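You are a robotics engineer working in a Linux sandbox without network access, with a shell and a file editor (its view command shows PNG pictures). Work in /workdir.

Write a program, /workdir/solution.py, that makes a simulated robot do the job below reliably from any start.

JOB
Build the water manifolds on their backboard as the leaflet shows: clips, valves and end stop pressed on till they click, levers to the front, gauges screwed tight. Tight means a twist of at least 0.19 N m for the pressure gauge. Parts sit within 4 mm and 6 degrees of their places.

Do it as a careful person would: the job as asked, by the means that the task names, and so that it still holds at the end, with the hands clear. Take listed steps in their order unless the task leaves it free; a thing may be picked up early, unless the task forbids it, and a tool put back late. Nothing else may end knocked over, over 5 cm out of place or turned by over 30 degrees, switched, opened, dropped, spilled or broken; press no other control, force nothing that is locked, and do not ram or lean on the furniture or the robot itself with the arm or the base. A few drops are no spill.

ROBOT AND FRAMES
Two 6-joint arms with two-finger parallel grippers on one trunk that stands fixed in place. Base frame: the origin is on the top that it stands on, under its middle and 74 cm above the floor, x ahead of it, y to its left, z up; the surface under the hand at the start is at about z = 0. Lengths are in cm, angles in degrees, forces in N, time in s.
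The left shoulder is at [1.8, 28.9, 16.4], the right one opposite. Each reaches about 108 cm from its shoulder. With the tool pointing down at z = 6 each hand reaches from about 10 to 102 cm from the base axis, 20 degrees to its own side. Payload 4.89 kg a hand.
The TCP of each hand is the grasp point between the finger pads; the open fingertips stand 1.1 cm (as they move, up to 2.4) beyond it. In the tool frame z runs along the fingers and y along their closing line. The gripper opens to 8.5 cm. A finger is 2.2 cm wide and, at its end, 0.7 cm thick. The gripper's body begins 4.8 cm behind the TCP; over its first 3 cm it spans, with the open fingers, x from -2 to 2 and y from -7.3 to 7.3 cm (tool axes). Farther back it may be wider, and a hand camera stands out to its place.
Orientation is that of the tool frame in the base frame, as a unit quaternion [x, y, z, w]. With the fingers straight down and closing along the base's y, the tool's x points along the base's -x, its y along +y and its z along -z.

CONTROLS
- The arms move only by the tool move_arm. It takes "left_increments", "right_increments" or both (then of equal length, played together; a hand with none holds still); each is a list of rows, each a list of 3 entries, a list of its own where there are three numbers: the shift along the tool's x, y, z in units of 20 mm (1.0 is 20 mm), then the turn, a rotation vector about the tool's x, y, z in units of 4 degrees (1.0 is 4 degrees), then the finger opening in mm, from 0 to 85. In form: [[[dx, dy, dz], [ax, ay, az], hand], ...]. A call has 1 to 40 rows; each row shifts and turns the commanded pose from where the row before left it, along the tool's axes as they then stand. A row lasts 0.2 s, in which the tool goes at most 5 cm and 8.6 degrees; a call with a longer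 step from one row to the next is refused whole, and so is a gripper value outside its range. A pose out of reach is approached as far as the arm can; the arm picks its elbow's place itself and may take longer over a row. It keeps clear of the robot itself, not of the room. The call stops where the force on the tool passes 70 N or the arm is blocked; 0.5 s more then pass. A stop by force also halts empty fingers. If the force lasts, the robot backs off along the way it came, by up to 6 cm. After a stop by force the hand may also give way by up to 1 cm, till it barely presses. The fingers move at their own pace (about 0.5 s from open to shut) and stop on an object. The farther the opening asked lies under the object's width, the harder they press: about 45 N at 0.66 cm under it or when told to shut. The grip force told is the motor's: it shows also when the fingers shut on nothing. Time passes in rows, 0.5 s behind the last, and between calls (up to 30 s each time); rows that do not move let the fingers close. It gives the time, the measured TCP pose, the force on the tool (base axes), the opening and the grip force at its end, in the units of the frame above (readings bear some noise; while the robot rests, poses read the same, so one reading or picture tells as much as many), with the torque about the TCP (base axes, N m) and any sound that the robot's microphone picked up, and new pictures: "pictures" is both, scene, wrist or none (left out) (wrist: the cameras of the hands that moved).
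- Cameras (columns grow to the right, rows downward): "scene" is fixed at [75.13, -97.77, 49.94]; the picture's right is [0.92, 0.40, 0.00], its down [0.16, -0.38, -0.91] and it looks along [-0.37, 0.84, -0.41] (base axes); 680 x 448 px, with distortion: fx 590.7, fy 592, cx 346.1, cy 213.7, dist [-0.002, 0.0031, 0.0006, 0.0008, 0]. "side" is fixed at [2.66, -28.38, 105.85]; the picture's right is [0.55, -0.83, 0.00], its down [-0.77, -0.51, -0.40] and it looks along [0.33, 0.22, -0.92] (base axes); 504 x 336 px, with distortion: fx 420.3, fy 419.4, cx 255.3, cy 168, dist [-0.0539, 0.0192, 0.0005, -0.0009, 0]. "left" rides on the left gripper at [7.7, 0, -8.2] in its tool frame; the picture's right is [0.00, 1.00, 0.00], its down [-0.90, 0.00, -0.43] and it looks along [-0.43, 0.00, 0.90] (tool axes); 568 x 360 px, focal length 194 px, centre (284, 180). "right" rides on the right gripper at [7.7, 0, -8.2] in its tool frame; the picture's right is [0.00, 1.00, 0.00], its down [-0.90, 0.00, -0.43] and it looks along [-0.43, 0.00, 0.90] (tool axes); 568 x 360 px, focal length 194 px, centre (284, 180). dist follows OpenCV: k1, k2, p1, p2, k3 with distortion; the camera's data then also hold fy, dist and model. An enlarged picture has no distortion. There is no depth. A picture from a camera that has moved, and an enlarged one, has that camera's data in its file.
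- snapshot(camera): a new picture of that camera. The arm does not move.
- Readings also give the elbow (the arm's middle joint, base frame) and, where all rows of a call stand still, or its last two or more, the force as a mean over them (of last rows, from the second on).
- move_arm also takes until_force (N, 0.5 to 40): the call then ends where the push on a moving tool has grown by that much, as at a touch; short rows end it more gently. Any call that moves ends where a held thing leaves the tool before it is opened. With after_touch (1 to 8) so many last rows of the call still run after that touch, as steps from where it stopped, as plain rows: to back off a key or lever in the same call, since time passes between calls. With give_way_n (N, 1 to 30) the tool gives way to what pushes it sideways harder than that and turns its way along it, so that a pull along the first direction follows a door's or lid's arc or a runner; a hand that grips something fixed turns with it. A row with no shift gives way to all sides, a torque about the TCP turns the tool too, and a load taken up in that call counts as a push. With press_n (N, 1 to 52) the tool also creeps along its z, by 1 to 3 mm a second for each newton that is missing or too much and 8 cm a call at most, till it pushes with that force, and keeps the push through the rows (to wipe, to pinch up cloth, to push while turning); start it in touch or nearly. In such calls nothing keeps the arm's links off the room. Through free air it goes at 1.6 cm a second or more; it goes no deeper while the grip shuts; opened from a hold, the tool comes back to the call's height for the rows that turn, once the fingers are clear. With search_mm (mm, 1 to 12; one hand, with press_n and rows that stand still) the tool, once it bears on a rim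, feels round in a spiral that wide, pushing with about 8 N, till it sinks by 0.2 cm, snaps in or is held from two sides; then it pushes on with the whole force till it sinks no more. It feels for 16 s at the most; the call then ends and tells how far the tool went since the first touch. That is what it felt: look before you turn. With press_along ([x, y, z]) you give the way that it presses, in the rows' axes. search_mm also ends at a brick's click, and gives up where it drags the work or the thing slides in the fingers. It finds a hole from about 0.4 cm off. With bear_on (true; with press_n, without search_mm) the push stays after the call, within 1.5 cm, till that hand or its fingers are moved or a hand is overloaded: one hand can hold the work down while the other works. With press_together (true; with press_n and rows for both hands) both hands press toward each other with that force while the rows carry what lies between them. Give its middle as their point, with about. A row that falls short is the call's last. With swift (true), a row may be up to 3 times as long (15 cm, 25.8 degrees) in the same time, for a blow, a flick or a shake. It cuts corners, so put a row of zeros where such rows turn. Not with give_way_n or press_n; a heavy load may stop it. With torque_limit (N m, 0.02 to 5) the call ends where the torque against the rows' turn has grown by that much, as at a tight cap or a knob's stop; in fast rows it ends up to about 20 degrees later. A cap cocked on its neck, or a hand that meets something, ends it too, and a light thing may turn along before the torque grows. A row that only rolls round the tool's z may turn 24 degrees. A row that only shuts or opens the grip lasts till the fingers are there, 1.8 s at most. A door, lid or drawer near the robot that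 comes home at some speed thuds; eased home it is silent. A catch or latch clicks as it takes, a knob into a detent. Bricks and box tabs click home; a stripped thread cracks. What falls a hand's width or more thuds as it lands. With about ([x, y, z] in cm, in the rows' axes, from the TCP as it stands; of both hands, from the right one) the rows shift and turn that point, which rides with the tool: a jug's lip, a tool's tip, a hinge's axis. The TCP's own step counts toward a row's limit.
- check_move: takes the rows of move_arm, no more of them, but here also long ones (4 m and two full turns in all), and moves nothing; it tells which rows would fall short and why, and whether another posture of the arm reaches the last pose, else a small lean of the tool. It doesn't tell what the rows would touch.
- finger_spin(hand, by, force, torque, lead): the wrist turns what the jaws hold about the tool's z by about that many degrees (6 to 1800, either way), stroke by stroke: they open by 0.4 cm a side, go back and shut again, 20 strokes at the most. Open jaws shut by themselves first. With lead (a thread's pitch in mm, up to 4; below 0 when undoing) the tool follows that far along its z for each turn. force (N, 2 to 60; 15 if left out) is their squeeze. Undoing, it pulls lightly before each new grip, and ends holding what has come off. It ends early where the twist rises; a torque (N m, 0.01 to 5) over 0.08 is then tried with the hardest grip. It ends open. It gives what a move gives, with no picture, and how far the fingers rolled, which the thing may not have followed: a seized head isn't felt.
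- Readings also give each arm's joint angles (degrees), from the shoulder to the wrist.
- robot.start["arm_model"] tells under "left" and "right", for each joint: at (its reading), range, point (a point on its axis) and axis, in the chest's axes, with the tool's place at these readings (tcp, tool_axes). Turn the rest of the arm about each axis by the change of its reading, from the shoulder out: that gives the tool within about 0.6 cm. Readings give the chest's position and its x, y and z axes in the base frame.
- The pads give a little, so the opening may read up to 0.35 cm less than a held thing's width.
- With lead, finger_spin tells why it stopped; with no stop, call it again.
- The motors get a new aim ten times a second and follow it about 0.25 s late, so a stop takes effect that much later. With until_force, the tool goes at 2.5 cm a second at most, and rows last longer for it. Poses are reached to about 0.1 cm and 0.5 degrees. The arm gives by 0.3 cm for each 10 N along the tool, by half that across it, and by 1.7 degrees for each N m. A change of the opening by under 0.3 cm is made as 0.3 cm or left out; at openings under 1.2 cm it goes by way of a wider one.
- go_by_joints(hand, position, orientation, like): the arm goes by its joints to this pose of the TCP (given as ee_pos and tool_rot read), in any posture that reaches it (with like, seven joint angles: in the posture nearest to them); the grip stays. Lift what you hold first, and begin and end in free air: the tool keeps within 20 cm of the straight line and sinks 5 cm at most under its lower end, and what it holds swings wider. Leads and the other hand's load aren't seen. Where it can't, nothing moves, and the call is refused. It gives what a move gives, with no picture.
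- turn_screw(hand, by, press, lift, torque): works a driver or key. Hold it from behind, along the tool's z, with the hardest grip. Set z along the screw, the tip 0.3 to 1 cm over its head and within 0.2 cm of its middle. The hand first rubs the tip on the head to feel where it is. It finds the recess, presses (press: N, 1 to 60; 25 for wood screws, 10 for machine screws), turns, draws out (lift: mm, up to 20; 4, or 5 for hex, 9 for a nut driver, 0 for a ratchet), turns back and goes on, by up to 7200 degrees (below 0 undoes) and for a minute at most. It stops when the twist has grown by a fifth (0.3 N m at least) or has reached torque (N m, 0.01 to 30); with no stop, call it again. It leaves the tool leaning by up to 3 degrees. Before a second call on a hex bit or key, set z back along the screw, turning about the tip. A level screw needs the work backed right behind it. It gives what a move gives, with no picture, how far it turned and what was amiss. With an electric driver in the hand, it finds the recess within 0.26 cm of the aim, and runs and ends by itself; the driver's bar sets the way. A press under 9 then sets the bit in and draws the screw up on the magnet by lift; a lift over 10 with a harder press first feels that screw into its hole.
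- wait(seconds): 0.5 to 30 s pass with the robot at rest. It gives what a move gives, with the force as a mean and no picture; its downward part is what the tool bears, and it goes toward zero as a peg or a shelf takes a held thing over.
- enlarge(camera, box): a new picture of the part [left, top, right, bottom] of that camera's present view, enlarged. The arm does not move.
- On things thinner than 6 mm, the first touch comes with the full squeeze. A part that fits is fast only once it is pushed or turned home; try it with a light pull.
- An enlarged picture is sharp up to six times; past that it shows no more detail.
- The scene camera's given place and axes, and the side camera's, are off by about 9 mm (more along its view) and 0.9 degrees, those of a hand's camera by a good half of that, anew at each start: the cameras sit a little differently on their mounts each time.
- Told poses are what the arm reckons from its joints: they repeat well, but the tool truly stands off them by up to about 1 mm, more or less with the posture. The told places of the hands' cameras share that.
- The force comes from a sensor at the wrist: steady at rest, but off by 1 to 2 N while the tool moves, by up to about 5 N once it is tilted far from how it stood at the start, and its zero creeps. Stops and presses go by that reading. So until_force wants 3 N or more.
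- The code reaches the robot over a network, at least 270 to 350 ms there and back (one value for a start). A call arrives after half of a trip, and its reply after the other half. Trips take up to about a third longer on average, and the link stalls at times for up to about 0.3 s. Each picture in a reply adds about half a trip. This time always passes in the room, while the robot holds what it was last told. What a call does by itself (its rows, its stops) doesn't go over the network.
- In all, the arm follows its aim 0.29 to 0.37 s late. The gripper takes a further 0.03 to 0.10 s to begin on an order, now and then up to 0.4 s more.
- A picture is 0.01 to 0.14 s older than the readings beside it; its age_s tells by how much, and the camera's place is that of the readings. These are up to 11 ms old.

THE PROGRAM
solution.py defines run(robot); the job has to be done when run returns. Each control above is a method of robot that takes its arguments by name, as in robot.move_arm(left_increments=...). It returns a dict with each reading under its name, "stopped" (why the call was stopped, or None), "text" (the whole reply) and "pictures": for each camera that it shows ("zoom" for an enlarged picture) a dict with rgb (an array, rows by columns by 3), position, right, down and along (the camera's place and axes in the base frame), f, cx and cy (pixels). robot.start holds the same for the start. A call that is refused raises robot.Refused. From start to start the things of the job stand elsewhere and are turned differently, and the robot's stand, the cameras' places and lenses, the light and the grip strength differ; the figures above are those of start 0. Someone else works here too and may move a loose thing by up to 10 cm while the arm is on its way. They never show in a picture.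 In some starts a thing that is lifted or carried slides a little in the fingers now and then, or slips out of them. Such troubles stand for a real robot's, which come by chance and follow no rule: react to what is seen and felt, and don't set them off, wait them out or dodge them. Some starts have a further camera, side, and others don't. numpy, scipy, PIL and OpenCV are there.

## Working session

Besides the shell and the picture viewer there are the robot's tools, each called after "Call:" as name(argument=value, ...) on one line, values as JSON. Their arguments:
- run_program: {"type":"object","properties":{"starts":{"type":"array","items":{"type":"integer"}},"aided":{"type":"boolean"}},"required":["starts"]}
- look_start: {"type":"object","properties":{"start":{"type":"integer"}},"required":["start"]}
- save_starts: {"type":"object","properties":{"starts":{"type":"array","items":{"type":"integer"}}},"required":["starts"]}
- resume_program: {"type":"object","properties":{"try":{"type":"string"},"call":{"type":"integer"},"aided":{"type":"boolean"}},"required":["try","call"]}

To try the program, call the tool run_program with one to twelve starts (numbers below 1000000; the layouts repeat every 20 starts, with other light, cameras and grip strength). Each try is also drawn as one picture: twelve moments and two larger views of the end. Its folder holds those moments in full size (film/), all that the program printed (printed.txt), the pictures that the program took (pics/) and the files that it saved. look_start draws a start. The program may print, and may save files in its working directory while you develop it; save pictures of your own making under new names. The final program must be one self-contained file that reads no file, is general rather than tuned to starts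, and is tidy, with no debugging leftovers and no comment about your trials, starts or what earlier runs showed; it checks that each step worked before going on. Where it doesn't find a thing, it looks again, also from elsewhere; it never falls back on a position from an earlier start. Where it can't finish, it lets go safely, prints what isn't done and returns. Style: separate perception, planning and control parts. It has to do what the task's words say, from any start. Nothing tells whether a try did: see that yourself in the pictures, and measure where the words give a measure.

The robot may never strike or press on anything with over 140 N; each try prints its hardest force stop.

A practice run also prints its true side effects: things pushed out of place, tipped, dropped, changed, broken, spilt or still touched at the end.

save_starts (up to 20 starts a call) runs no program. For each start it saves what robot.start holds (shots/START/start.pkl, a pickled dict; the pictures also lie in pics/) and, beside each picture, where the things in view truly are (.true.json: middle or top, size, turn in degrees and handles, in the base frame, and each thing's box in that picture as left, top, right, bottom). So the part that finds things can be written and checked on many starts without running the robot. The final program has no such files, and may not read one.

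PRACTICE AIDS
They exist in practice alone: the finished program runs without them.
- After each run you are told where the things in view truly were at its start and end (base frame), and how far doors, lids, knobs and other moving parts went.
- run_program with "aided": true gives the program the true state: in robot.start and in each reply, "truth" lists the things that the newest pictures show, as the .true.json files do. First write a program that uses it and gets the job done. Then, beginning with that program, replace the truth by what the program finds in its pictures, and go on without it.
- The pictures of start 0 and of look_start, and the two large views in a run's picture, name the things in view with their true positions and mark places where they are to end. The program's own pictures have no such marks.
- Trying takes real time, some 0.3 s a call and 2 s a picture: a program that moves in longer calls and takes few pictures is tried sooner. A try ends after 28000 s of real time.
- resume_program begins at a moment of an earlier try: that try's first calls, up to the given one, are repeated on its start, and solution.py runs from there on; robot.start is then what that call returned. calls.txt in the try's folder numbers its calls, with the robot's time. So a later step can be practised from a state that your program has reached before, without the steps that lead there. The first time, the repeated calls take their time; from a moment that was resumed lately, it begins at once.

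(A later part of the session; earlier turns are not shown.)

```bash
cd /workdir && sed -n 420,470p dev/src/20_perception.py; cat dev/src/30_planning.py
```

```text
        self.update_block(views)

    def admit(self, views, sightings, least):
        """Notes the sightings that earn this score, the best first, where nothing else is known to be."""
        def merit(thing):
            """The end stop comes late, as it looks much like the foot of a valve."""
            return thing.score - 0.08 * (thing.lean > 20) - 0.25 * (thing.kind is STOP)

        for sighting in sorted(sightings, key=merit, reverse=True):
            needed = least if self.lacking(sighting.kind) > 0 else PLAIN
            if sighting.score > needed - 0.15 and self.has_room(sighting):
                thing = measure(views, fit(views, sighting, self.things()), self.things())
                if thing.score > needed and self.has_room(thing) and agreement(views, thing, self.things())[1] > 0.35:
                    self.loose.append(thing)
                    self.footing.append(thing.centre[:2])

    def has_room(self, thing):
        """Whether a thing can be where it seems to be; hollow parts may stand over pins and stubs."""
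        return (not any(overlap(thing, other) for other in self.loose)
                and all(overlap(thing, other) < 0.2 for other in (self.board, self.leaflet, *self.mounted))
                and apply(thing.pose, corners(thing.kind.shape))[:, 2].min() > -1.0)

    def update_block(self, views):
        """The valve block is told by its edges and by the valves that stand on its pegs."""
        standing = [thing for thing in self.loose if thing.kind in VALVE.values() and thing.lean < 10
                    and abs(thing.pose[2, 3] - SLAB) < 0.5]
        others = self.things(self.block)
        if self.block is not None:
            score, share = agreement(views, fit(views, self.block, others), others)
            if share < 0.3 or score > SURE or not standing:
                return
        pegs = np.array([(x, y, SLAB) for x, y in PEGS])
        guesses = [shift(*valve.pose[:2, 3]) @ turn(Z, heading(valve.pose[:, 0])) @ shift(-x, -y)
                   for valve in standing[:3] for x, y in PEGS]
        blocks = [fit(views, Thing(BLOCK, guess), others, reaches=(0.9, 0.5, 0.3, 0.15)) for guess in guesses]

        def merit(block):
            taken = sum(np.linalg.norm(apply(block.pose, pegs) - v.pose[:3, 3], axis=1).min() < 0.6 for v in standing)
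            return block.score + 0.1 * taken

        if blocks and max(blocks, key=merit).score > DOUBTFUL:
            self.block = max(blocks, key=merit)


# ======================================================================================
# Planning
# ======================================================================================

ROOMY, SNUG = 1.6, 0.15                      # the clearances kept on the way and at a grasp
ARM_ROOM = 1.0                               # and that of the arm's links
HOVER = 9.0                                  # the height over a grasp from which the hand comes down
SKYLINE = 12.5                               # long ways lead over any loose thing, wherever it stands
FULLY_OPEN = 8.5


class Linkage:
    """The kinematics of one arm, from the robot's own description of it."""
    HOME = np.array([0.0, 0, 0, 90, 90, 90, 0])
    UPPER_ARM, ARM = slice(11), slice(28)    # which of its balls cover the upper arm, and all but the hand

    def __init__(self, model, chest):
        self.at, self.range = np.array(model["at"]), np.array(model["range"])
        self.points, self.axes = apply(chest, model["point"]), np.array(model["axis"]) @ chest[:3, :3].T
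        axes = Rotation.from_matrix(np.transpose(model["tool_axes"])).as_matrix()
        self.tool = chest @ pose(model["tcp"], axes)
        self.base = self.points[0]

    def forward(self, angles):
        """The tool's pose, and a point on each joint's axis with its direction."""
        frame, points, axes = np.eye(4), [], []
        for point, axis, angle in zip(self.points, self.axes, angles - self.at):
            points.append(apply(frame, point))
            axes.append(frame[:3, :3] @ axis)
            rotation = spin(axis * angle)
            frame = frame @ pose(point - rotation @ point, rotation)
        return frame @ self.tool, np.array(points), np.array(axes)

    def solve(self, goal):
        """The joint angles for a tool pose, with the elbow up and the wrist unflipped; None if there are none."""
        angles = self.HOME.copy()
        tool = self.forward(angles)[0]
        wrist = apply(goal, (0, 0, -24))
        angles[0] = wrap(heading(wrist - self.base) - heading(tool[:3, 3] - self.base)) * self.axes[0, 2]
        tool, _, axes = self.forward(angles)
        angles[6] = wrap(heading(goal[:, 1]) - heading(tool[:, 1])) * axes[6, 2]
        for _ in range(25):
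            tool, points, axes = self.forward(angles)
            error = np.append(goal[:3, 3] - tool[:3, 3], rotation_vector(goal[:3, :3] @ tool[:3, :3].T))
            if np.abs(error).max() < 0.01:
                angles[6] = wrap(angles[6])
                return angles
            jacobian = np.hstack([np.radians(np.cross(axes, tool[:3, 3] - points)), axes])
            step = jacobian @ np.linalg.solve(jacobian.T @ jacobian + 1e-4 * np.eye(6), error)
            angles += step / max(1.0, np.abs(step).max() / 25)
        return None

    def balls(self, angles):
        """Balls (x, y, z, radius) that cover the arm from its shoulder to its hand."""
        tool, (hub, shoulder, _, elbow, *wrist), _ = self.forward(angles)
        palm, neck, camera = apply(tool, ((0, 0, -4), (0, 0, -11), (8, 0, -11)))
        links = ((hub, hub + 1.1 * (shoulder - hub), 7.0, 3), (shoulder, elbow + shoulder - hub, 6.0, 8),
                 (elbow + shoulder - hub, elbow, 6.5, 3), (elbow, wrist[0], 5.5, 8), (wrist[0], wrist[1], 5.5, 3),
                 (wrist[1], wrist[2], 5.5, 3), (wrist[2], palm, 5.5, 5), (neck, camera, 3.0, 2))
        return np.vstack([np.linspace((*a, radius), (*b, radius), count) for a, b, radius, count in links])

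    def allows(self, angles, slack=0.0):
        """Whether a posture keeps off the joints' ends and off the wrist's dead points."""
        if angles is None:
            return False
        spare = np.minimum(angles - self.range[:, 0], self.range[:, 1] - angles)[np.ptp(self.range, axis=1) > 0]
        return min(spare.min(), 74 - abs(angles[5] - 90), angles[3] - 8) > 4 - 3 * slack

    def strain(self, angles):
        """How awkward a posture is: 0 for a half-bent elbow and an unwound wrist."""
        return ((angles[3] - 95) / 60) ** 2 * 0.5 + (angles[6] / 175) ** 2 * 0.5 + ((angles[5] - 90) / 60) ** 2 * 0.3


def box_corners(boxes):
    return boxes[:, (0, 1, 2), np.array(list(itertools.product((0, 1), repeat=3)))].reshape(-1, 3)


def box_gap(tool, boxes, points):
    """The least distance from each point to boxes in the tool frame; below zero it lies in one."""
    local = apply(inverse(tool), points)[:, None]
    beyond = np.maximum(boxes[..., 0] - local, local - boxes[..., 1])
    return np.min(np.linalg.norm(np.maximum(beyond, 0), axis=2) + np.minimum(beyond.max(2), 0), axis=1)


def ball_gap(first, second):
    return np.min(cdist(first[:, :3], second[:, :3]) - first[:, 3:] - second[:, 3])


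class Room:
    """The obstacles round the arms, for asking how far a hand or an arm keeps from them."""

    def __init__(self, bench, *left_out):
        self.bench = bench
        points = np.vstack([[(0, 0, 0)], *(apply(t.pose, skin(t.kind.shape)) for t in bench.things(*left_out))])
        self.for_arm, self.for_hand = cKDTree(points), cKDTree(np.vstack([points, skin(TRUNK)]))

    def gap(self, tool, boxes):
        """The least distance from boxes in the tool frame to anything, as far as it is under ROOMY."""
        low, high = boxes[..., 0], boxes[..., 1]
        tips = apply(tool, box_corners(boxes))
        gap = min(ROOMY, np.min(tips[:, 2] - SLAB * self.bench.over_slab(tips)), self.bench.wall_gap(tips).min() - 2)
        reach = np.linalg.norm(high - low, axis=1) / 2 + ROOMY
        for k, near in enumerate(self.for_hand.query_ball_point(apply(tool, (low + high) / 2), reach)):
            if near:
                gap = min(gap, box_gap(tool, boxes[k:k + 1], self.for_hand.data[near]).min())
        return gap

    def admits(self, balls, tool, boxes, margin=ARM_ROOM):
        """Whether an arm keeps off everything, and its hand off its own upper arm."""
        arm, upper = balls[Linkage.ARM], balls[Linkage.UPPER_ARM]
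        gaps = (self.for_arm.query(arm[:, :3])[0], self.bench.wall_gap(arm[:, :3]) - 2, arm[:, 2])
        return min(np.min(gaps - arm[:, 3]), np.min(box_gap(tool, boxes, upper[:, :3]) - upper[:, 3])) > margin


@dataclass(eq=False)
class Limb:
    """What planning needs to know of an arm."""
    side: str
    linkage: Linkage
    mount: np.ndarray

    def boxes(self, opening, load=None):
        """Boxes round the hand and round its load, a thing whose pose is given in the tool frame."""
        boxes = hand_boxes(opening, self.mount[:3, 3])
        if load is None:
            return boxes
        points = apply(load.pose, corners(load.kind.shape))
        return np.vstack([boxes, [np.column_stack([points.min(0), points.max(0)])]])

    def effort(self, tool, room, load=None):
        """How awkward it is for the arm to hold this pose; infinite where it can't."""
        angles = self.linkage.solve(tool)
        if not self.linkage.allows(angles) or not room.admits(self.linkage.balls(angles), tool, self.boxes(5.0, load)):
            return np.inf
        return self.linkage.strain(angles)

    def swept(self, poses, load=None):
        """Balls that cover the arm and its load in all these poses."""
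        postures = [angles for angles in map(self.linkage.solve, poses) if angles is not None]
        balls = [self.linkage.balls(angles) for angles in postures]
        if load is not None:
            points = skin(load.kind.shape)
            points = points[np.unique((points / 3).round(), axis=0, return_index=True)[1]]
            balls += [np.column_stack([apply(tool @ load.pose, points), np.full(len(points), 2.0)]) for tool in poses]
        return np.vstack(balls)


def raised(tool, by):
    return shift(z=by) @ tool


def backed(tool, by):
    return tool @ shift(z=-by)


def sweep(limb, start, end, room, boxes, slack):
    """The tool's poses as the joints turn evenly from one pose to another; None if it isn't clear."""
    first, last = limb.linkage.solve(start), limb.linkage.solve(end)
    if first is None or not limb.linkage.allows(last, slack):
        return None
    poses = []
    for angles in np.linspace(first, last, int(np.abs((last - first) * (2, 2, 0, 2, 1, 1, 1)).max() / 6) + 2):
        tool = limb.linkage.forward(angles)[0]
        if (room.gap(tool, boxes) < ROOMY - slack
                or not room.admits(limb.linkage.balls(angles), tool, boxes, ARM_ROOM - slack)):
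            return None
        poses.append(tool)
    return poses


def routes(limb, start, goal, room, boxes):
    """Clear ways between two poses: up, across (turning early or late) and down; roomy and low ones first."""
    level = min(start[2, 3], goal[2, 3])
    if np.linalg.norm((goal - start)[:2, 3]) > 8:
        drops = [tool[2, 3] - apply(tool, box_corners(boxes))[:, 2].min() for tool in (start, goal)]
        level = max(level, SKYLINE + max(drops))
    for slack, rise, late in itertools.product((0.0, 0.8), (0, 2, 4, 7, 11, 16, 22, 30), (0.0, 0.5, 1.0)):
        first, last = (raised(tool, max(level + rise - tool[2, 3], 0)) for tool in (start, goal))
        if min(room.gap(first, boxes), room.gap(last, boxes)) < ROOMY - slack:
            continue
        middle = pose(first[:3, 3] + late * (last[:3, 3] - first[:3, 3]), first[:3, :3])
        before = sweep(limb, first, middle, room, boxes, slack) if late else [first]
        after = before and sweep(limb, middle, last, room, boxes, slack)
        if after:
            yield [[first], before[1:] + after[1:], [goal]]


def viewpoint(limb, target, height, yaw, aside=0.0):
    """The tool pose whose camera looks down on the target from this height, clear of the fingers."""
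    tool = downward((0, 0, 0), yaw)
    eye = target + apply(tool, (0.2 * height, aside, -height))
    return shift(*(eye - apply(tool, limb.mount[:3, 3]))) @ tool


def stereo_choices(limbs, target, height, room, yaw=None):
    """Pairs of viewpoints side by side, over a target or else beside it; the easiest first, or those nearest a heading."""
    for slants in ((0.0,), (-0.6, 0.6)):
        choices = []
        for limb, way, lift, slant in itertools.product(limbs, range(0, 360, 30), (0, 8, 16), slants):
            pair = [viewpoint(limb, target, height + lift, way, (slant + side) * height) for side in (-0.2, 0.2)]
            if min(room.gap(tool, limb.boxes(FULLY_OPEN)) for tool in pair) >= ROOMY:
                effort = max(limb.effort(tool, room) for tool in pair)
                choices.append((effort + lift / 4 + (0 if yaw is None else abs(wrap(way - yaw)) / 45), limb, pair))
        choices.sort(key=lambda choice: choice[0])
        for limb in dict.fromkeys(choice[1] for choice in choices):
            yield from [choice[1:] for choice in choices if choice[1] is limb and np.isfinite(choice[0])][:5]


def parking_choices(limb, swept, room):
    """High poses for an idle arm with their distance from the other arm's way, the most fitting first."""
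    outward, choices = np.sign(limb.linkage.base[1]), []
    workplace = np.array([(*room.bench.board.centre[:2], z, 20) for z in (10, 30, 50)])
    for bearing, (radius, height) in itertools.product(range(-60, 121, 15), ((36, 42), (30, 54), (26, 64))):
        place = limb.linkage.base * (1, 1, 0) + radius * spin(Z * outward * bearing) @ X + height * Z
        tool = downward(place, 180 + outward * bearing)
        if room.bench.wall_gap(place[None])[0] > 12 and np.isfinite(limb.effort(tool, room)):
            balls = limb.swept([tool])
            gap = ball_gap(balls, swept)
            merit = min(gap, 10) + 0.3 * min(ball_gap(balls, workplace), 10) - 0.02 * max(bearing, 0) - 0.03 * height
            choices.append((merit, gap, tool))
    return [choice[1:] for choice in sorted(choices, key=lambda choice: -choice[0])]


@dataclass
class Grasp:
    """A way for a hand to take a thing."""
    limb: Limb
    tool: np.ndarray
    width: float
    opening: float
    cost: float

    def load(self, thing):
        return Thing(thing.kind, inverse(self.tool) @ thing.pose)


def free_opening(limb, tool, width, room):
    """The opening that leaves the fingers most room round a thing of this width, and that room."""
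    return max(((min(room.gap(tool, limb.boxes(width + play)), 0.8 * play), width + play)
                for play in (1.4, 1.0, 0.7)), key=lambda option: option[0])[::-1]


def rate_grasps(limbs, candidates, room):
    """Those of the (tool, width, cost) candidates that a hand can take, the best first."""
    grasps = []
    for (tool, width, cost), limb in itertools.product(candidates, limbs):
        opening, gap = free_opening(limb, tool, width, room)
        if gap >= SNUG and room.gap(tool, limb.boxes(width)) >= SNUG - 0.05:
            effort = limb.effort(tool, room) + limb.effort(backed(tool, HOVER), room)
            grasps.append(Grasp(limb, tool, width, opening, cost + effort / 2 + 4 * max(0.6 - gap, 0)))
    return sorted((grasp for grasp in grasps if np.isfinite(grasp.cost)), key=lambda grasp: grasp.cost)


def grips_from_above(thing):
    return [(thing.pose @ downward(np.add(grip.tips, Z * tip_reach(grip.width)), yaw), grip.width, 1.5 * rank)
            for rank, grip in enumerate(thing.kind.grips) for yaw in grip.yaws]


def pinch(thing, point, yaw, pitch, depth):
    """A tool pose that shuts on a thing about a point of it, and the width there; None if the hand would foul it."""
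    tool = downward(apply(thing.pose, point), yaw, pitch) @ shift(z=depth)
    x, y, z = apply(inverse(tool) @ thing.pose, skin(thing.kind.shape)).T
    between = y[(np.abs(x) < 1.15) & (z < 0.05) & (z > -3.75)]
    if len(between) < 8 or np.ptp(between) > 6.5:
        return None
    width = np.ptp(between)
    tool = tool @ shift(y=(between.min() + between.max()) / 2, z=-tip_reach(width))
    local = apply(inverse(tool) @ thing.pose, skin(thing.kind.shape))
    for spans in np.array([*finger_boxes(width + 0.3), palm_box(width)]):
        if np.any(np.all((local > spans[:, 0]) & (local < spans[:, 1]), axis=1)):
            return None
    return tool, width


def side_pinches(thing, pitches):
    """Grasps across a thing that isn't upright, the hand leaning by each pitch toward its top."""
    up = thing.pose[:3, 2]
    ways = [heading(up)] if thing.lean < 160 else [heading(thing.pose[:, 1]) + k * 45 for k in range(8)]
    candidates = []
    for way, (rank, point), (order, pitch), depth in itertools.product(
            ways, enumerate(thing.kind.pinches), enumerate(pitches), (0.9, 0.6, 0.35, 0.15)):
        for yaw, lean in ((way + 180, pitch), (way, -pitch)):
            found = pinch(thing, point, yaw, lean, depth)
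            if found is not None:
                candidates.append((*found, 0.2 * rank + 0.25 * order + (0.9 - depth) + 0.3 * (lean < 0)))
    return candidates


def at_rest(thing, rotation):
    """The thing's pose with this rotation, its middle over the origin and its foot on the bench."""
    frame = pose(rotation=rotation)
    centre = apply(frame, bounds(thing.kind.shape)[0])
    return shift(-centre[0], -centre[1], -apply(frame, corners(thing.kind.shape))[:, 2].min()) @ frame


def tipped_up(thing, grasp):
    """The rotation of a thing after it is turned up: upright, or on its side if it lay on its head."""
    up = thing.pose[:3, 2]
    if thing.lean < 135:
        return spin(unit(np.cross(up, Z)) * thing.lean) @ thing.pose[:3, :3]
    axis = grasp.tool[:3, 1] * np.sign(grasp.tool[:3, 1] @ np.cross(grasp.tool[:3, 2], -Z))
    return spin(axis * 90) @ thing.pose[:3, :3]


def free_spots(bench, thing, room):
    """Bare places on the bench, inside the ground on which things have been seen to rest; the roomiest first."""
    slab = apply(bench.board.pose, corners(BOARD.shape))[:, :2]
    hull = ConvexHull(np.vstack([slab, *bench.footing])).equations
    grid = apply(bench.board.pose, [(x, y, 0) for x in range(-48, 49, 4) for y in range(-32, 13, 4)])
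    grid = grid[np.all(grid[:, :2] @ hull[:, :2].T + hull[:, 2] < 2, axis=1) & ~bench.over_slab(grid, 3)]
    space = room.for_hand.query(grid + Z)[0]
    order = np.argsort(0.05 * np.linalg.norm(grid - thing.centre, axis=1) - np.minimum(space, 10))
    return grid[order][space[order] > 3][:12]


def deliveries(grasp, load, goals, room, gap):
    """Those goals for a held thing at which the hand can let go of it, the easiest first."""
    options = []
    for goal in goals:
        tool = goal @ inverse(load.pose)
        clear = room.gap(tool, grasp.limb.boxes(grasp.width + 1.0))
        if clear >= gap:
            effort = grasp.limb.effort(tool, room, load) + grasp.limb.effort(backed(tool, HOVER), room, load)
            options.append((effort / 2 + 2 * max(1.0 - clear, 0), goal))
    return [goal for cost, goal in sorted(options, key=lambda option: option[0]) if np.isfinite(cost)]


def mounting_plans(limbs, thing, seat, room):
    """(grasp, goal) pairs that bring a thing to its seat, if it is upright enough."""
    if thing.lean > 50:
        return
    yaws = range(0, 360, 30) if thing.kind.round else (0, 180) if thing.kind is CLIP else (0,)
    for grasp in rate_grasps(limbs, grips_from_above(thing), room):
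        for goal in deliveries(grasp, grasp.load(thing), [seat @ turn(Z, yaw) for yaw in yaws], room, SNUG)[:2]:
            yield grasp, goal


def setting_down(grasp, load, rotation, spots, room):
    """Poses on bare spots in which a held thing can be left with this rotation, in any heading."""
    rest = at_rest(load, rotation)
    footprint = np.array([np.column_stack([bound(apply(rest, corners(load.kind.shape)), axis=0)
                                           for bound in (np.min, np.max)])])
    for spot in spots:
        frames = [shift(*spot) @ turn(Z, yaw) for yaw in range(0, 360, 30)]
        goals = [frame @ rest for frame in frames if room.gap(raised(frame, ROOMY + 0.1), footprint) >= ROOMY]
        yield from deliveries(grasp, load, goals, room, 0.1)[:2]


def clearing_plans(limbs, thing, bench, room):
    """(grasp, goal) pairs that stand a thing up on a bare spot, and then those that only move it there."""
    spots = free_spots(bench, thing, room)
    if thing.lean > 25:
        lean = min(thing.lean, 90) / 2
        for grasp in rate_grasps(limbs, side_pinches(thing, lean + np.array([0, -10, 10, -20])), room)[:8]:
            for goal in itertools.islice(setting_down(grasp, grasp.load(thing), tipped_up(thing, grasp), spots, room), 3):
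                yield grasp, goal
    candidates = side_pinches(thing, (0, 15, -15, 30, -30)) if thing.lean > 25 else grips_from_above(thing)
    for grasp in rate_grasps(limbs, candidates, room)[:8]:
        for goal in itertools.islice(setting_down(grasp, grasp.load(thing), thing.pose[:3, :3], spots, room), 3):
            yield grasp, goal


def neighbours(bench, thing, seat):
    """The other loose things that stand close enough to a thing or to its seat to hinder a hand, nearest first."""
    def apart(other):
        return cdist(apply(other.pose, skin(other.kind.shape)), [thing.centre, seat[:3, 3]]).min()

    return sorted((other for other in bench.loose if other is not thing and apart(other) < 8), key=apart)
```

```bash
cd /workdir && cat dev/src/40_control.py; cat dev/wrap.py; cat dev/build.sh dev/rp.py dev/ed.py dev/t2.py dev/tr.sh dev/sum.sh
```

```text
# ======================================================================================
# Control
# ======================================================================================

SHUT = 0.0
GIVE = 0.03                                  # cm by which the arm yields to each newton along the tool


class Setback(Exception):
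    """Something didn't go as planned; the step can be tried again after a fresh look."""


class Link:
    """The robot's calls, with the newest readings and the clicks heard so far."""

    def __init__(self, robot):
        self.robot, self.readings, self.clicks = robot, dict(robot.start), 0

    def call(self, name, **arguments):
        reply = getattr(self.robot, name)(**arguments)
        self.readings.update(reply)
        heard = str(reply.get("heard"))
        self.clicks += heard.count("snap") + heard.count("click")
        return reply


class Arm(Limb):
    """One arm with its gripper and its camera."""

    def __init__(self, link, side):
        self.link, self.side = link, side
        self.offset = np.zeros(3)            # from the arm's own reckoning to the frame shared by both
        self.asked = FULLY_OPEN
        self.load = None
        self.other = None
        start = link.robot.start
        chest = pose(start["chest position"], np.transpose(start["chest axes"]))
        super().__init__(side, Linkage(start["arm_model"][side], chest),
                         inverse(self.tool) @ camera_pose(start["pictures"][side]))

    def reading(self, name):
        return np.array(self.link.readings[f"{self.side}_{name}"], float)

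    @property
    def tool(self):
        return pose(self.reading("ee_pos") + self.offset, Rotation.from_quat(self.reading("tool_rot")).as_matrix())

    @property
    def opening(self):
        return float(self.reading("gripper_width"))

    @property
    def balls(self):
        return self.linkage.balls(self.reading("joint angles"))

    @property
    def flipped(self):
        angles = self.linkage.solve(self.tool)
        return angles is None or np.abs(wrap(angles - self.reading("joint angles"))).max() > 30

    def rows(self, poses, step, swing=8.0):
        """The rows that lead the tool through these poses, at most so far and so much of a turn at a time."""
        rows, last = [], self.tool
        for goal in poses:
            change = inverse(last) @ goal
            shove, twist = change[:3, 3], rotation_vector(change[:3, :3])
            count = int(max(np.linalg.norm(shove) / step, np.linalg.norm(twist) / swing)) + 1
            rows += [[(shove @ spin(twist * k / count) / count / 2).tolist(), (twist / count / 4).tolist(),
                      10 * self.asked] for k in range(count)]
            last = goal
        return rows

    def send(self, rows, **options):
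        for first in range(0, len(rows), 40):
            reply = self.link.call("move_arm", **{f"{self.side}_increments": rows[first:first + 40]}, **options)
            if reply["stopped"]:
                break
        return reply

    def stay(self, count, **options):
        return self.send([[[0, 0, 0], [0, 0, 0], 10 * self.asked]] * count, **options)

    def can_follow(self, legs):
        """The robot's own word on whether it can follow these lists of poses and keep clear of itself."""
        kept = [self.tool]
        for leg in legs:
            for here, after in zip(leg, leg[1:]):
                if distance(kept[-1], after) > 14 or np.linalg.norm(rotation_vector(kept[-1][:3, :3].T @ after[:3, :3])) > 45:
                    kept.append(here)
            kept += leg[-1:]
        rows = self.rows(kept[1:], np.inf, np.inf)
        try:
            reply = self.link.call("check_move", **{f"{self.side}_increments": rows})
        except self.link.robot.Refused:
            return False
        return not any("fall short" in key for key in reply)

    def move(self, poses, step=4.0):
        if len(poses) == 1 and np.abs(poses[0] - self.tool).max() < 0.02:
            return
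        reply = self.send(self.rows(poses, step))
        if not reply["stopped"] and distance(self.tool, poses[-1]) > 0.3:
            reply = self.send(self.rows(poses[-1:], 1.0))
        if reply["stopped"] or distance(self.tool, poses[-1]) > 1.0:
            raise Setback(f"the {self.side} arm stopped short: {reply['stopped'] or 'out of reach'}")

    def withdraw(self, by):
        """Draws the hand back along its fingers, as far of this as it goes."""
        self.send(self.rows([backed(self.tool, by)], 2.0))

    def feel(self, goal, force, step):
        """Goes toward a pose till something pushes back; tells whether something did."""
        return bool(self.send(self.rows([goal], step), until_force=force)["stopped"])

    def above(self, tool):
        return self.tool[2, 3] - tool[2, 3]

    def set_opening(self, opening):
        if opening != self.asked:
            self.asked = min(opening, FULLY_OPEN)
            self.stay(2)

    def press(self, force, **options):
        self.stay(8, press_n=force, press_along=(-self.tool[2, :3]).tolist(), **options)

    def ease_off(self):
        """Takes back most of a downward push, without pulling."""
        push = self.reading("contact_force")[2] - 5
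        if push > 3:
            self.send(self.rows([raised(self.tool, GIVE * push)], 1.0))

    def screw(self, torque, lead):
        """Turns what the fingers hold till it is tight; tells whether the twist rose to the torque."""
        for _ in range(4):
            reply = self.link.call("finger_spin", hand=self.side, by=900, force=25, torque=torque, lead=lead)
            self.asked = self.opening
            if "rose to the torque" in str(reply["stopped"]):
                return True
        return False

    def unflip(self, tool):
        """Swings round to face a pose, then goes there by the joints into the usual posture; tells whether it did."""
        like, hub, start = self.linkage.solve(tool), pose(self.linkage.base), self.tool
        swing = self.linkage.axes[0] * (like[0] - self.reading("joint angles")[0])
        inward = (self.linkage.base - start[:3, 3]) * (0.2, 0.2, 0)
        way = [twisted(hub, (0, 0, 0, *(share * swing))) @ shift(*(share * inward)) @ start
               for share in np.linspace(0.1, 1, 10)]
        if self.can_follow([way]):
            self.move(way)
        try:
            self.link.call("go_by_joints", hand=self.side, position=tool[:3, 3].tolist(),
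                           orientation=Rotation.from_matrix(tool[:3, :3]).as_quat().tolist(), like=like.tolist())
        except self.link.robot.Refused:
            return False
        return not self.flipped

    def view(self, point=None, span=None):
        """A picture of the span round a point, or of all that the camera sees."""
        lens = self.link.robot.start["pictures"][self.side]
        size = np.array(lens["rgb"].shape[1::-1])
        local = None if point is None else apply(inverse(self.tool @ self.mount), point)
        if local is None or lens["f"] * span > 0.95 * size[0] * local[2]:
            picture = self.link.call("snapshot", camera=self.side)["pictures"][self.side]
        else:
            half = size / size[0] * max(lens["f"] * span / local[2], size[0] / 6) / 2
            middle = np.clip(local[:2] / local[2] * lens["f"] + (lens["cx"], lens["cy"]), half, size - half)
            frame = np.concatenate([middle - half, middle + half]).round().astype(int).tolist()
            picture = self.link.call("enlarge", camera=self.side, box=frame)["pictures"]["zoom"]
        joints = np.vstack([self.balls[Linkage.UPPER_ARM], self.other.balls])[:, :3]
        return View(picture, self.tool, self.opening, self.mount, joints)


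class Pilot:
    """Moves the arms through the room, one at a time, and keeps the idle one out of the way."""

    def __init__(self, link, bench):
        self.bench = bench
        left, right = self.arms = [Arm(link, side) for side in ("left", "right")]
        left.other, right.other = right, left

    def path(self, arm, start, goal, room, load=None):
        return next(routes(arm, start, goal, room, arm.boxes(arm.asked if load is None else 5.0, load)), None)

    def travel(self, arm, goal, right_of_way=True):
        """Takes an arm to a pose by a clear way; tells whether there is one."""
        ways = routes(arm, arm.tool, goal, Room(self.bench), arm.boxes(arm.opening, arm.load))
        for legs in itertools.islice(ways, 4):
            poses = [arm.tool, *sum(legs, [])]
            if right_of_way:
                self.make_way(arm.other, arm.swept(poses, arm.load))
            if self.passes(arm, poses, arm.load) and arm.can_follow(legs):
                for leg in legs:
                    arm.move(leg, 4.0 if arm.load is None else 2.5)
                return True
        return False

    def passes(self, arm, poses, load):
        """Whether a load, which the robot's own check doesn't see, keeps off the arm that doesn't hold it."""
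        if load is None and arm.other.load is None:
            return True
        other = arm.other.balls if arm.other.load is None else arm.other.swept([arm.other.tool], arm.other.load)
        return ball_gap(arm.swept(poses, load), other) > 0

    def make_way(self, idle, swept):
        """Moves the idle arm off the space that the other is about to sweep."""
        present = ball_gap(idle.balls, swept)
        if present < 6 and idle in self.arms:
            for gap, tool in parking_choices(idle, swept, Room(self.bench))[:8]:
                if gap > present + 1 and self.travel(idle, tool, right_of_way=False):
                    return

    def groups(self, first):
        """The arms in the order in which to try them: together, or the given one before the other."""
        return [self.arms] if first is None else [[arm] for arm in sorted(self.arms, key=lambda arm: arm is not first)]

    def look(self, target, span, first=None, yaw=None):
        """A pair of views down on a place, and the arm that took them."""
        height = float(np.clip(0.62 * span, 19, 36))
        for arm, pair in itertools.chain(*(stereo_choices(group, target, height, Room(self.bench), yaw)
                                           for group in self.groups(first))):
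            pair.sort(key=lambda tool: distance(tool, arm.tool))
            views = []
            for tool in pair:
                if not self.travel(arm, tool):
                    break
                arm.set_opening(FULLY_OPEN)
                views.append(arm.view(target, span))
            else:
                return views, arm
        raise Setback("no camera gets over the place to be looked at")

    def feasible(self, plans, thing, first=None):
        """The first of the (grasp, goal) pairs from plans(arms, room) that an arm can carry out."""
        whole, cleared = Room(self.bench), Room(self.bench, thing)
        for grasp, goal in itertools.chain(*(itertools.islice(plans(arms, cleared), 40) for arms in self.groups(first))):
            arm, load = grasp.limb, grasp.load(thing)
            release = goal @ inverse(load.pose)
            there = self.path(arm, arm.tool, backed(grasp.tool, HOVER), whole)
            onward = there and self.path(arm, grasp.tool, raised(release, HOVER / 2), cleared, load)
            if onward:
                laden = [grasp.tool, *sum(onward, []), release]
                self.make_way(arm.other, np.vstack([arm.swept([arm.tool, *sum(there, [])]), arm.swept(laden, load)]))
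                if self.passes(arm, laden, load) and arm.can_follow([*there, [grasp.tool], *onward, [release]]):
                    return grasp, goal
        return None


# ---------------- dev only ----------------
import pickle, time, traceback, builtins
np.set_printoptions(precision=2, suppress=True, linewidth=200)
_trace = []; _log = dict(views=[], events=[]); _st = dict(n=0, t=0, truth=[], b=None)
def _t(*a):
    _trace.append('[%d %.0fs] ' % (_st['n'], _st['t']) + ' '.join(str(x) for x in a))
def _th(t):
    return None if t is None else '%s c=%s yaw=%.1f lean=%.1f s=%.2f' % (t.kind.name, t.centre.round(2), heading(t.pose[:, 0]), t.lean, t.score)
def _pk(t): return None if t is None else (t.kind.name, t.pose.copy(), t.score)
def _snap(b): return dict(board=_pk(b.board), leaflet=_pk(b.leaflet), block=_pk(b.block), loose=[_pk(t) for t in b.loose], mounted=[_pk(t) for t in b.mounted], footing=list(b.footing))
def _near(c):
    T = [t for t in _st['truth'] if np.linalg.norm(np.array(t['centre']) - c) < 4 and 'block' not in t['name']]
    return [(t['name'][:6], t['centre'], t['yaw'], t['tilt']) for t in sorted(T, key=lambda t: np.linalg.norm(np.array(t['centre']) - c))[:1]]
class _Robot:
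    def __init__(s, r): s._r = r; s.start = r.start; s.Refused = r.Refused
    def __getattr__(s, name):
        def f(**k):
            try: r = getattr(s._r, name)(**k)
            except s.Refused as e:
                _t('REFUSED', name, str(e)[:200]); raise
            _st['n'] += 1; _st['t'] = r.get('time_s', _st['t'])
            if r.get('truth'): _st['truth'] = r['truth']
            h = k.get('hand') or ('left' if 'left_increments' in k else 'right')
            o = {a: b for a, b in k.items() if 'increments' not in a and a not in ('box', 'camera', 'hand', 'press_along')}
            if name == 'check_move':
                if 'fall short' in r['text']: _t('   check:', r['text'][:150])
            elif name not in ('enlarge', 'snapshot') and (o or r['stopped'] or r.get('heard')):
                _t('  ', name[:6], h[0], o, 'p', r[h + '_ee_pos'], 'F', r[h + '_contact_force'], 'Mz', r[h + '_moment'][2], 'w', r[h + '_gripper_width'], str(r['stopped'] or '').replace('the force on the tool changed by as much as was asked; the ', 'touch ')[:(22 if o.get('until_force') else 130)], r.get('heard') or '', [(a, r[a]) for a in r if a.startswith(('fingers', 'search', 'felt'))] or '')
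            return r
        return f
_vi = View.__init__
def _view_init(s, picture, tool, opening, mount, joints):
    _vi(s, picture, tool, opening, mount, joints); s.id = len(_log['views'])
    _log['views'].append(dict(png=cv2.imencode('.jpg', picture['rgb'], [cv2.IMWRITE_JPEG_QUALITY, 96, cv2.IMWRITE_JPEG_SAMPLING_FACTOR, cv2.IMWRITE_JPEG_SAMPLING_FACTOR_444])[1], f=picture['f'], cx=picture['cx'], cy=picture['cy'], tool=tool, opening=opening, mount=mount, joints=joints, call=_st['n'], truth=_st['truth'], bench=_snap(_st['b'].bench) if _st['b'] else None))
View.__init__ = _view_init
def _hook(cls, name, after=None, before=None):
    g = getattr(cls, name)
    def f(*a, **k):
        if before: before(*a, **k)
        r = g(*a, **k)
        if after: after(r, *a, **k)
        return r
    setattr(cls, name, f)
_nv = lambda: 'v%d' % (len(_log['views']) - 1)
_hook(Builder, '__init__', lambda r, s, robot: _st.update(b=s))
_hook(Builder, 'find_board', lambda r, s, a: _t('board', _nv(), _th(s.bench.board)))
_hook(Builder, 'find_leaflet', lambda r, s: _t('leaflet', _nv(), _th(s.bench.leaflet)))
_hook(Builder, 'calibrate', lambda r, s, a: _t('calib', a.side, _nv(), a.mount[:3, 3], 'off', a.offset, _th(s.bench.board)))
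_hook(Builder, 'get_ready', lambda r, s: [_t('   known', _th(t)) for t in [s.bench.block] + s.bench.loose])
_hook(Builder, 'scan', lambda r, s, p, span, *a, **k: _t(' scan', r[1].side, _nv(), np.round(p), round(span), 'loose', len(s.bench.loose)))
_hook(Builder, 'deliver', before=lambda s, step: _t('== attempt', step.name))
_hook(Builder, 'inspect', lambda r, s, t, a: _t(' inspect', _th(r[0]), _near(r[0].centre)))
_hook(Builder, 'pick', lambda r, s, t, g, v: _t(' picked', _nv(), g.limb.side, 'w %.2f/%.2f open %.1f cost %.1f' % (g.limb.opening, g.width, g.opening, g.cost), 'hdg %.0f tilt %.0f' % (heading(g.tool[:, 0]), angle_between(g.tool[:3, 2], -Z)), _near(t.centre)))
def _held(r, s, arm, slides=None):
    d = r.pose @ inverse(arm.load.pose); w = Thing(r.kind, arm.tool @ arm.load.pose)
    _t('  held', _nv(), 'd', r.centre - arm.load.centre, 'rot', rotation_vector(d[:3, :3]).round(1), 's %.2f' % r.score, 'SLID' if slides and _near(w.centre) and np.linalg.norm(_near(w.centre)[0][1] - w.centre) > .25 else '', 'nominal', w.centre, '%.1f' % heading(w.pose[:, 0]), _near(w.centre))
_hook(Builder, 'held_pose', _held)
_hook(Builder, 'carry', lambda r, s, a, g, f: _t(' carried; tool', r[:3, 3]))
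_hook(Builder, 'sight_at_seat', lambda r, s, step: _t(' seat', _nv(), r and np.round(deviation(r, s.seat(step)), 2), r and round(r.score, 2), _near(Thing(step.kind, s.seat(step)).centre), 'ideal', Thing(step.kind, s.seat(step)).centre))
_hook(Pilot, 'travel', lambda r, s, a, g, right_of_way=True: (not right_of_way or not r) and _t('  ', 'travel' if right_of_way else 'park', a.side, g[:3, 3].round(), 'ok' if r else 'NO'))
_hook(Builder, 'review', lambda r, s: _t('REVIEW', _nv(), [x.name for x in s.steps if x.thing is None]))
_run = run
def print(*a):
    _t('PRINT', *a); 'not done' in a[0] or 'all steps' in a[0] or 'Traceback' in a[0] and builtins.print(*a)
    if a[0].startswith(('not done', 'all steps')): builtins.print(a[0][:60], '| setbacks', sum('PRINT' in l for l in _trace) - 1)
def run(robot):
    c = time.process_time()
    try: _run(_Robot(robot))
    except Exception:
        print(traceback.format_exc()[-900:])
    builtins.print('cpu %.0fs views %d' % (time.process_time() - c, len(_log['views'])))
    open('trace.txt', 'w').write('\n'.join(_trace).replace('np.float64', '') + '\n'); pickle.dump(_log, open('log.pkl', 'wb'))
def _twist(r, s, torque, lead):
    if r and _st['truth']:
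        s.set_opening(SHUT); m = s.reading('moment')[2]
        s.send([[[0, 0, 0], [0, 0, .25], 0]] + [[[0, 0, 0], [0, 0, 0], 0]] * 2); _t('  TWIST %.2f' % (s.reading('moment')[2] - m))
_hook(Arm, 'screw', _twist)
#!/bin/bash
# dev/core2.py = all sources (for offline tests); solution.py = sources (+ dev wrapper with "dev")
cd /workdir; cat dev/src/*.py > dev/sol.py
if [ "$1" = dev ]; then cat dev/sol.py dev/wrap.py > solution.py; elif [ "$1" = final ]; then cp dev/sol.py solution.py; fi
"""offline replay of runs/X/log.pkl"""
import sys, pickle, numpy as np, cv2
sys.path.insert(0, '/workdir/dev')
from sol import *
from mont import mont
np.set_printoptions(precision=2, suppress=True, linewidth=200)
KINDS = {k.name: k for k in [BOARD, BLOCK, LEAFLET, *KIT]}
def load(run):
    return pickle.load(open(f'/workdir/runs/{run}/log.pkl', 'rb'))['views']
def view(L, i, mount=None):
    d = L[i]
    return View(dict(rgb=cv2.imdecode(d['png'], 1), f=d['f'], cx=d['cx'], cy=d['cy']), d['tool'], d['opening'], d['mount'] if mount is None else mount, d.get('joints', np.zeros((0,3))))
def unp(t): return None if t is None else Thing(KINDS[t[0]], t[1], t[2])
def bench(L, i):
    b = L[i]['bench']
    return Bench(unp(b['board']), unp(b['leaflet']), unp(b['block']), [unp(t) for t in b['loose']], [unp(t) for t in b['mounted']], list(b['footing']))
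def th(t):
    return None if t is None else '%-13s c=%s yaw=%.1f lean=%.1f s=%.2f' % (t.kind.name, t.centre.round(2), heading(t.pose[:, 0]), t.lean, t.score)
def pic(v, things=(), text='', scale=1):
    im = cv2.resize(v.rgb[..., ::-1].copy(), None, fx=scale, fy=scale, interpolation=cv2.INTER_CUBIC)
    things = [t for t in things if t is not None]
    for t in things:
        line = seen_outline(v, t, [o for o in things if o is not t])[0]
        for p in (v.project(line.points) + .5) * scale - .5:
            cv2.circle(im, tuple(int(round(x)) for x in p), 0 if scale == 1 else 1, (0, 255, 0), -1)
    cv2.putText(im, text, (4, 16), 0, .5, (0, 255, 255), 1)
    return im
def sub(f,a,b):
    f='/workdir/dev/src/'+{'h':'00_head','m':'10_models','p':'20_perception','l':'30_planning','c':'40_control','j':'50_job','w':'../wrap'}[f]+'.py'
    s=open(f).read(); assert s.count(a)==1,(f,s.count(a),a); open(f,'w').write(s.replace(a,b))
def between(f,a,b,new):
    """replace from the start of a up to (not including) b; b None = end"""
    f='/workdir/dev/src/'+{'h':'00_head','m':'10_models','p':'20_perception','l':'30_planning','c':'40_control','j':'50_job','w':'../wrap'}[f]+'.py'
    s=open(f).read(); assert s.count(a)==1,(f,s.count(a),a); i=s.index(a); j=len(s) if b is None else s.index(b,i+1)
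    open(f,'w').write(s[:i]+new+s[j:])
from rp import *
L=load('023_start37'); b=bench(L,154)
st=pickle.load(open('/workdir/shots/17/start.pkl','rb'))
class R: start=st
link=Link(R); P=Pilot(link,b); limb=P.arms[1]
tool=backed(pose((52.2,-35.61,4.25),L[152]['tool'][:3,:3]),9); room=Room(b)
def rep(tool,op=5.36):
    a=limb.linkage.solve(tool)
    if a is None: print('no ik'); return
    balls=limb.linkage.balls(a); arm=balls[:28]
    g=np.array((room.for_arm.query(arm[:, :3])[0], b.wall_gap(arm[:, :3]) - 2, arm[:, 2]))-arm[:,3]
    print(tool[:3,3],a.round(),limb.linkage.allows(a),'gap %.1f'%room.gap(tool,limb.boxes(op)),g.min(1),g.argmin(1), (box_gap(tool,limb.boxes(5),balls[:11,:3])-balls[:11,3]).min().round(1))
print(tool[:3,2]); rep(tool); rep(raised(tool,10)); rep(raised(tool,30))
for p in ((42,-42,42),(35,-34,54)): rep(pose(p,tool[:3,:3])); rep(downward(p,180))
#!/bin/bash
# tr.sh RUN FROM [N] : trace from the first line matching FROM
R=$(ls -d /workdir/runs/*$1* | tail -1); grep -v -e known -e ' park ' -e 'carried' $R/trace.txt | sed -n "/$2/,\$p" | sed -e "s/move_a //; s/'until_force'/uf/; s/stopped in row.*(rig/touch/; s/stopped in row.*(lef/touch/; s/  */ /g" | cut -c1-${W:-210} | head -${3:-60}
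#!/bin/bash
# sum.sh NNN : setbacks and oddities of all runs of a batch
for R in /workdir/runs/$1_*; do echo "# $(basename $R) $(grep -c search_mm $R/trace.txt) searches, $(grep -c 'check:' $R/trace.txt) checks; twist $(grep TWIST $R/trace.txt | awk '{print $4}' | xargs)"; grep -e PRINT -e REFUSED -e SLID -e "REVIEW.*'" $R/trace.txt | grep -v "all steps" | cut -c1-${W:-170} | head -${2:-8}; done
```

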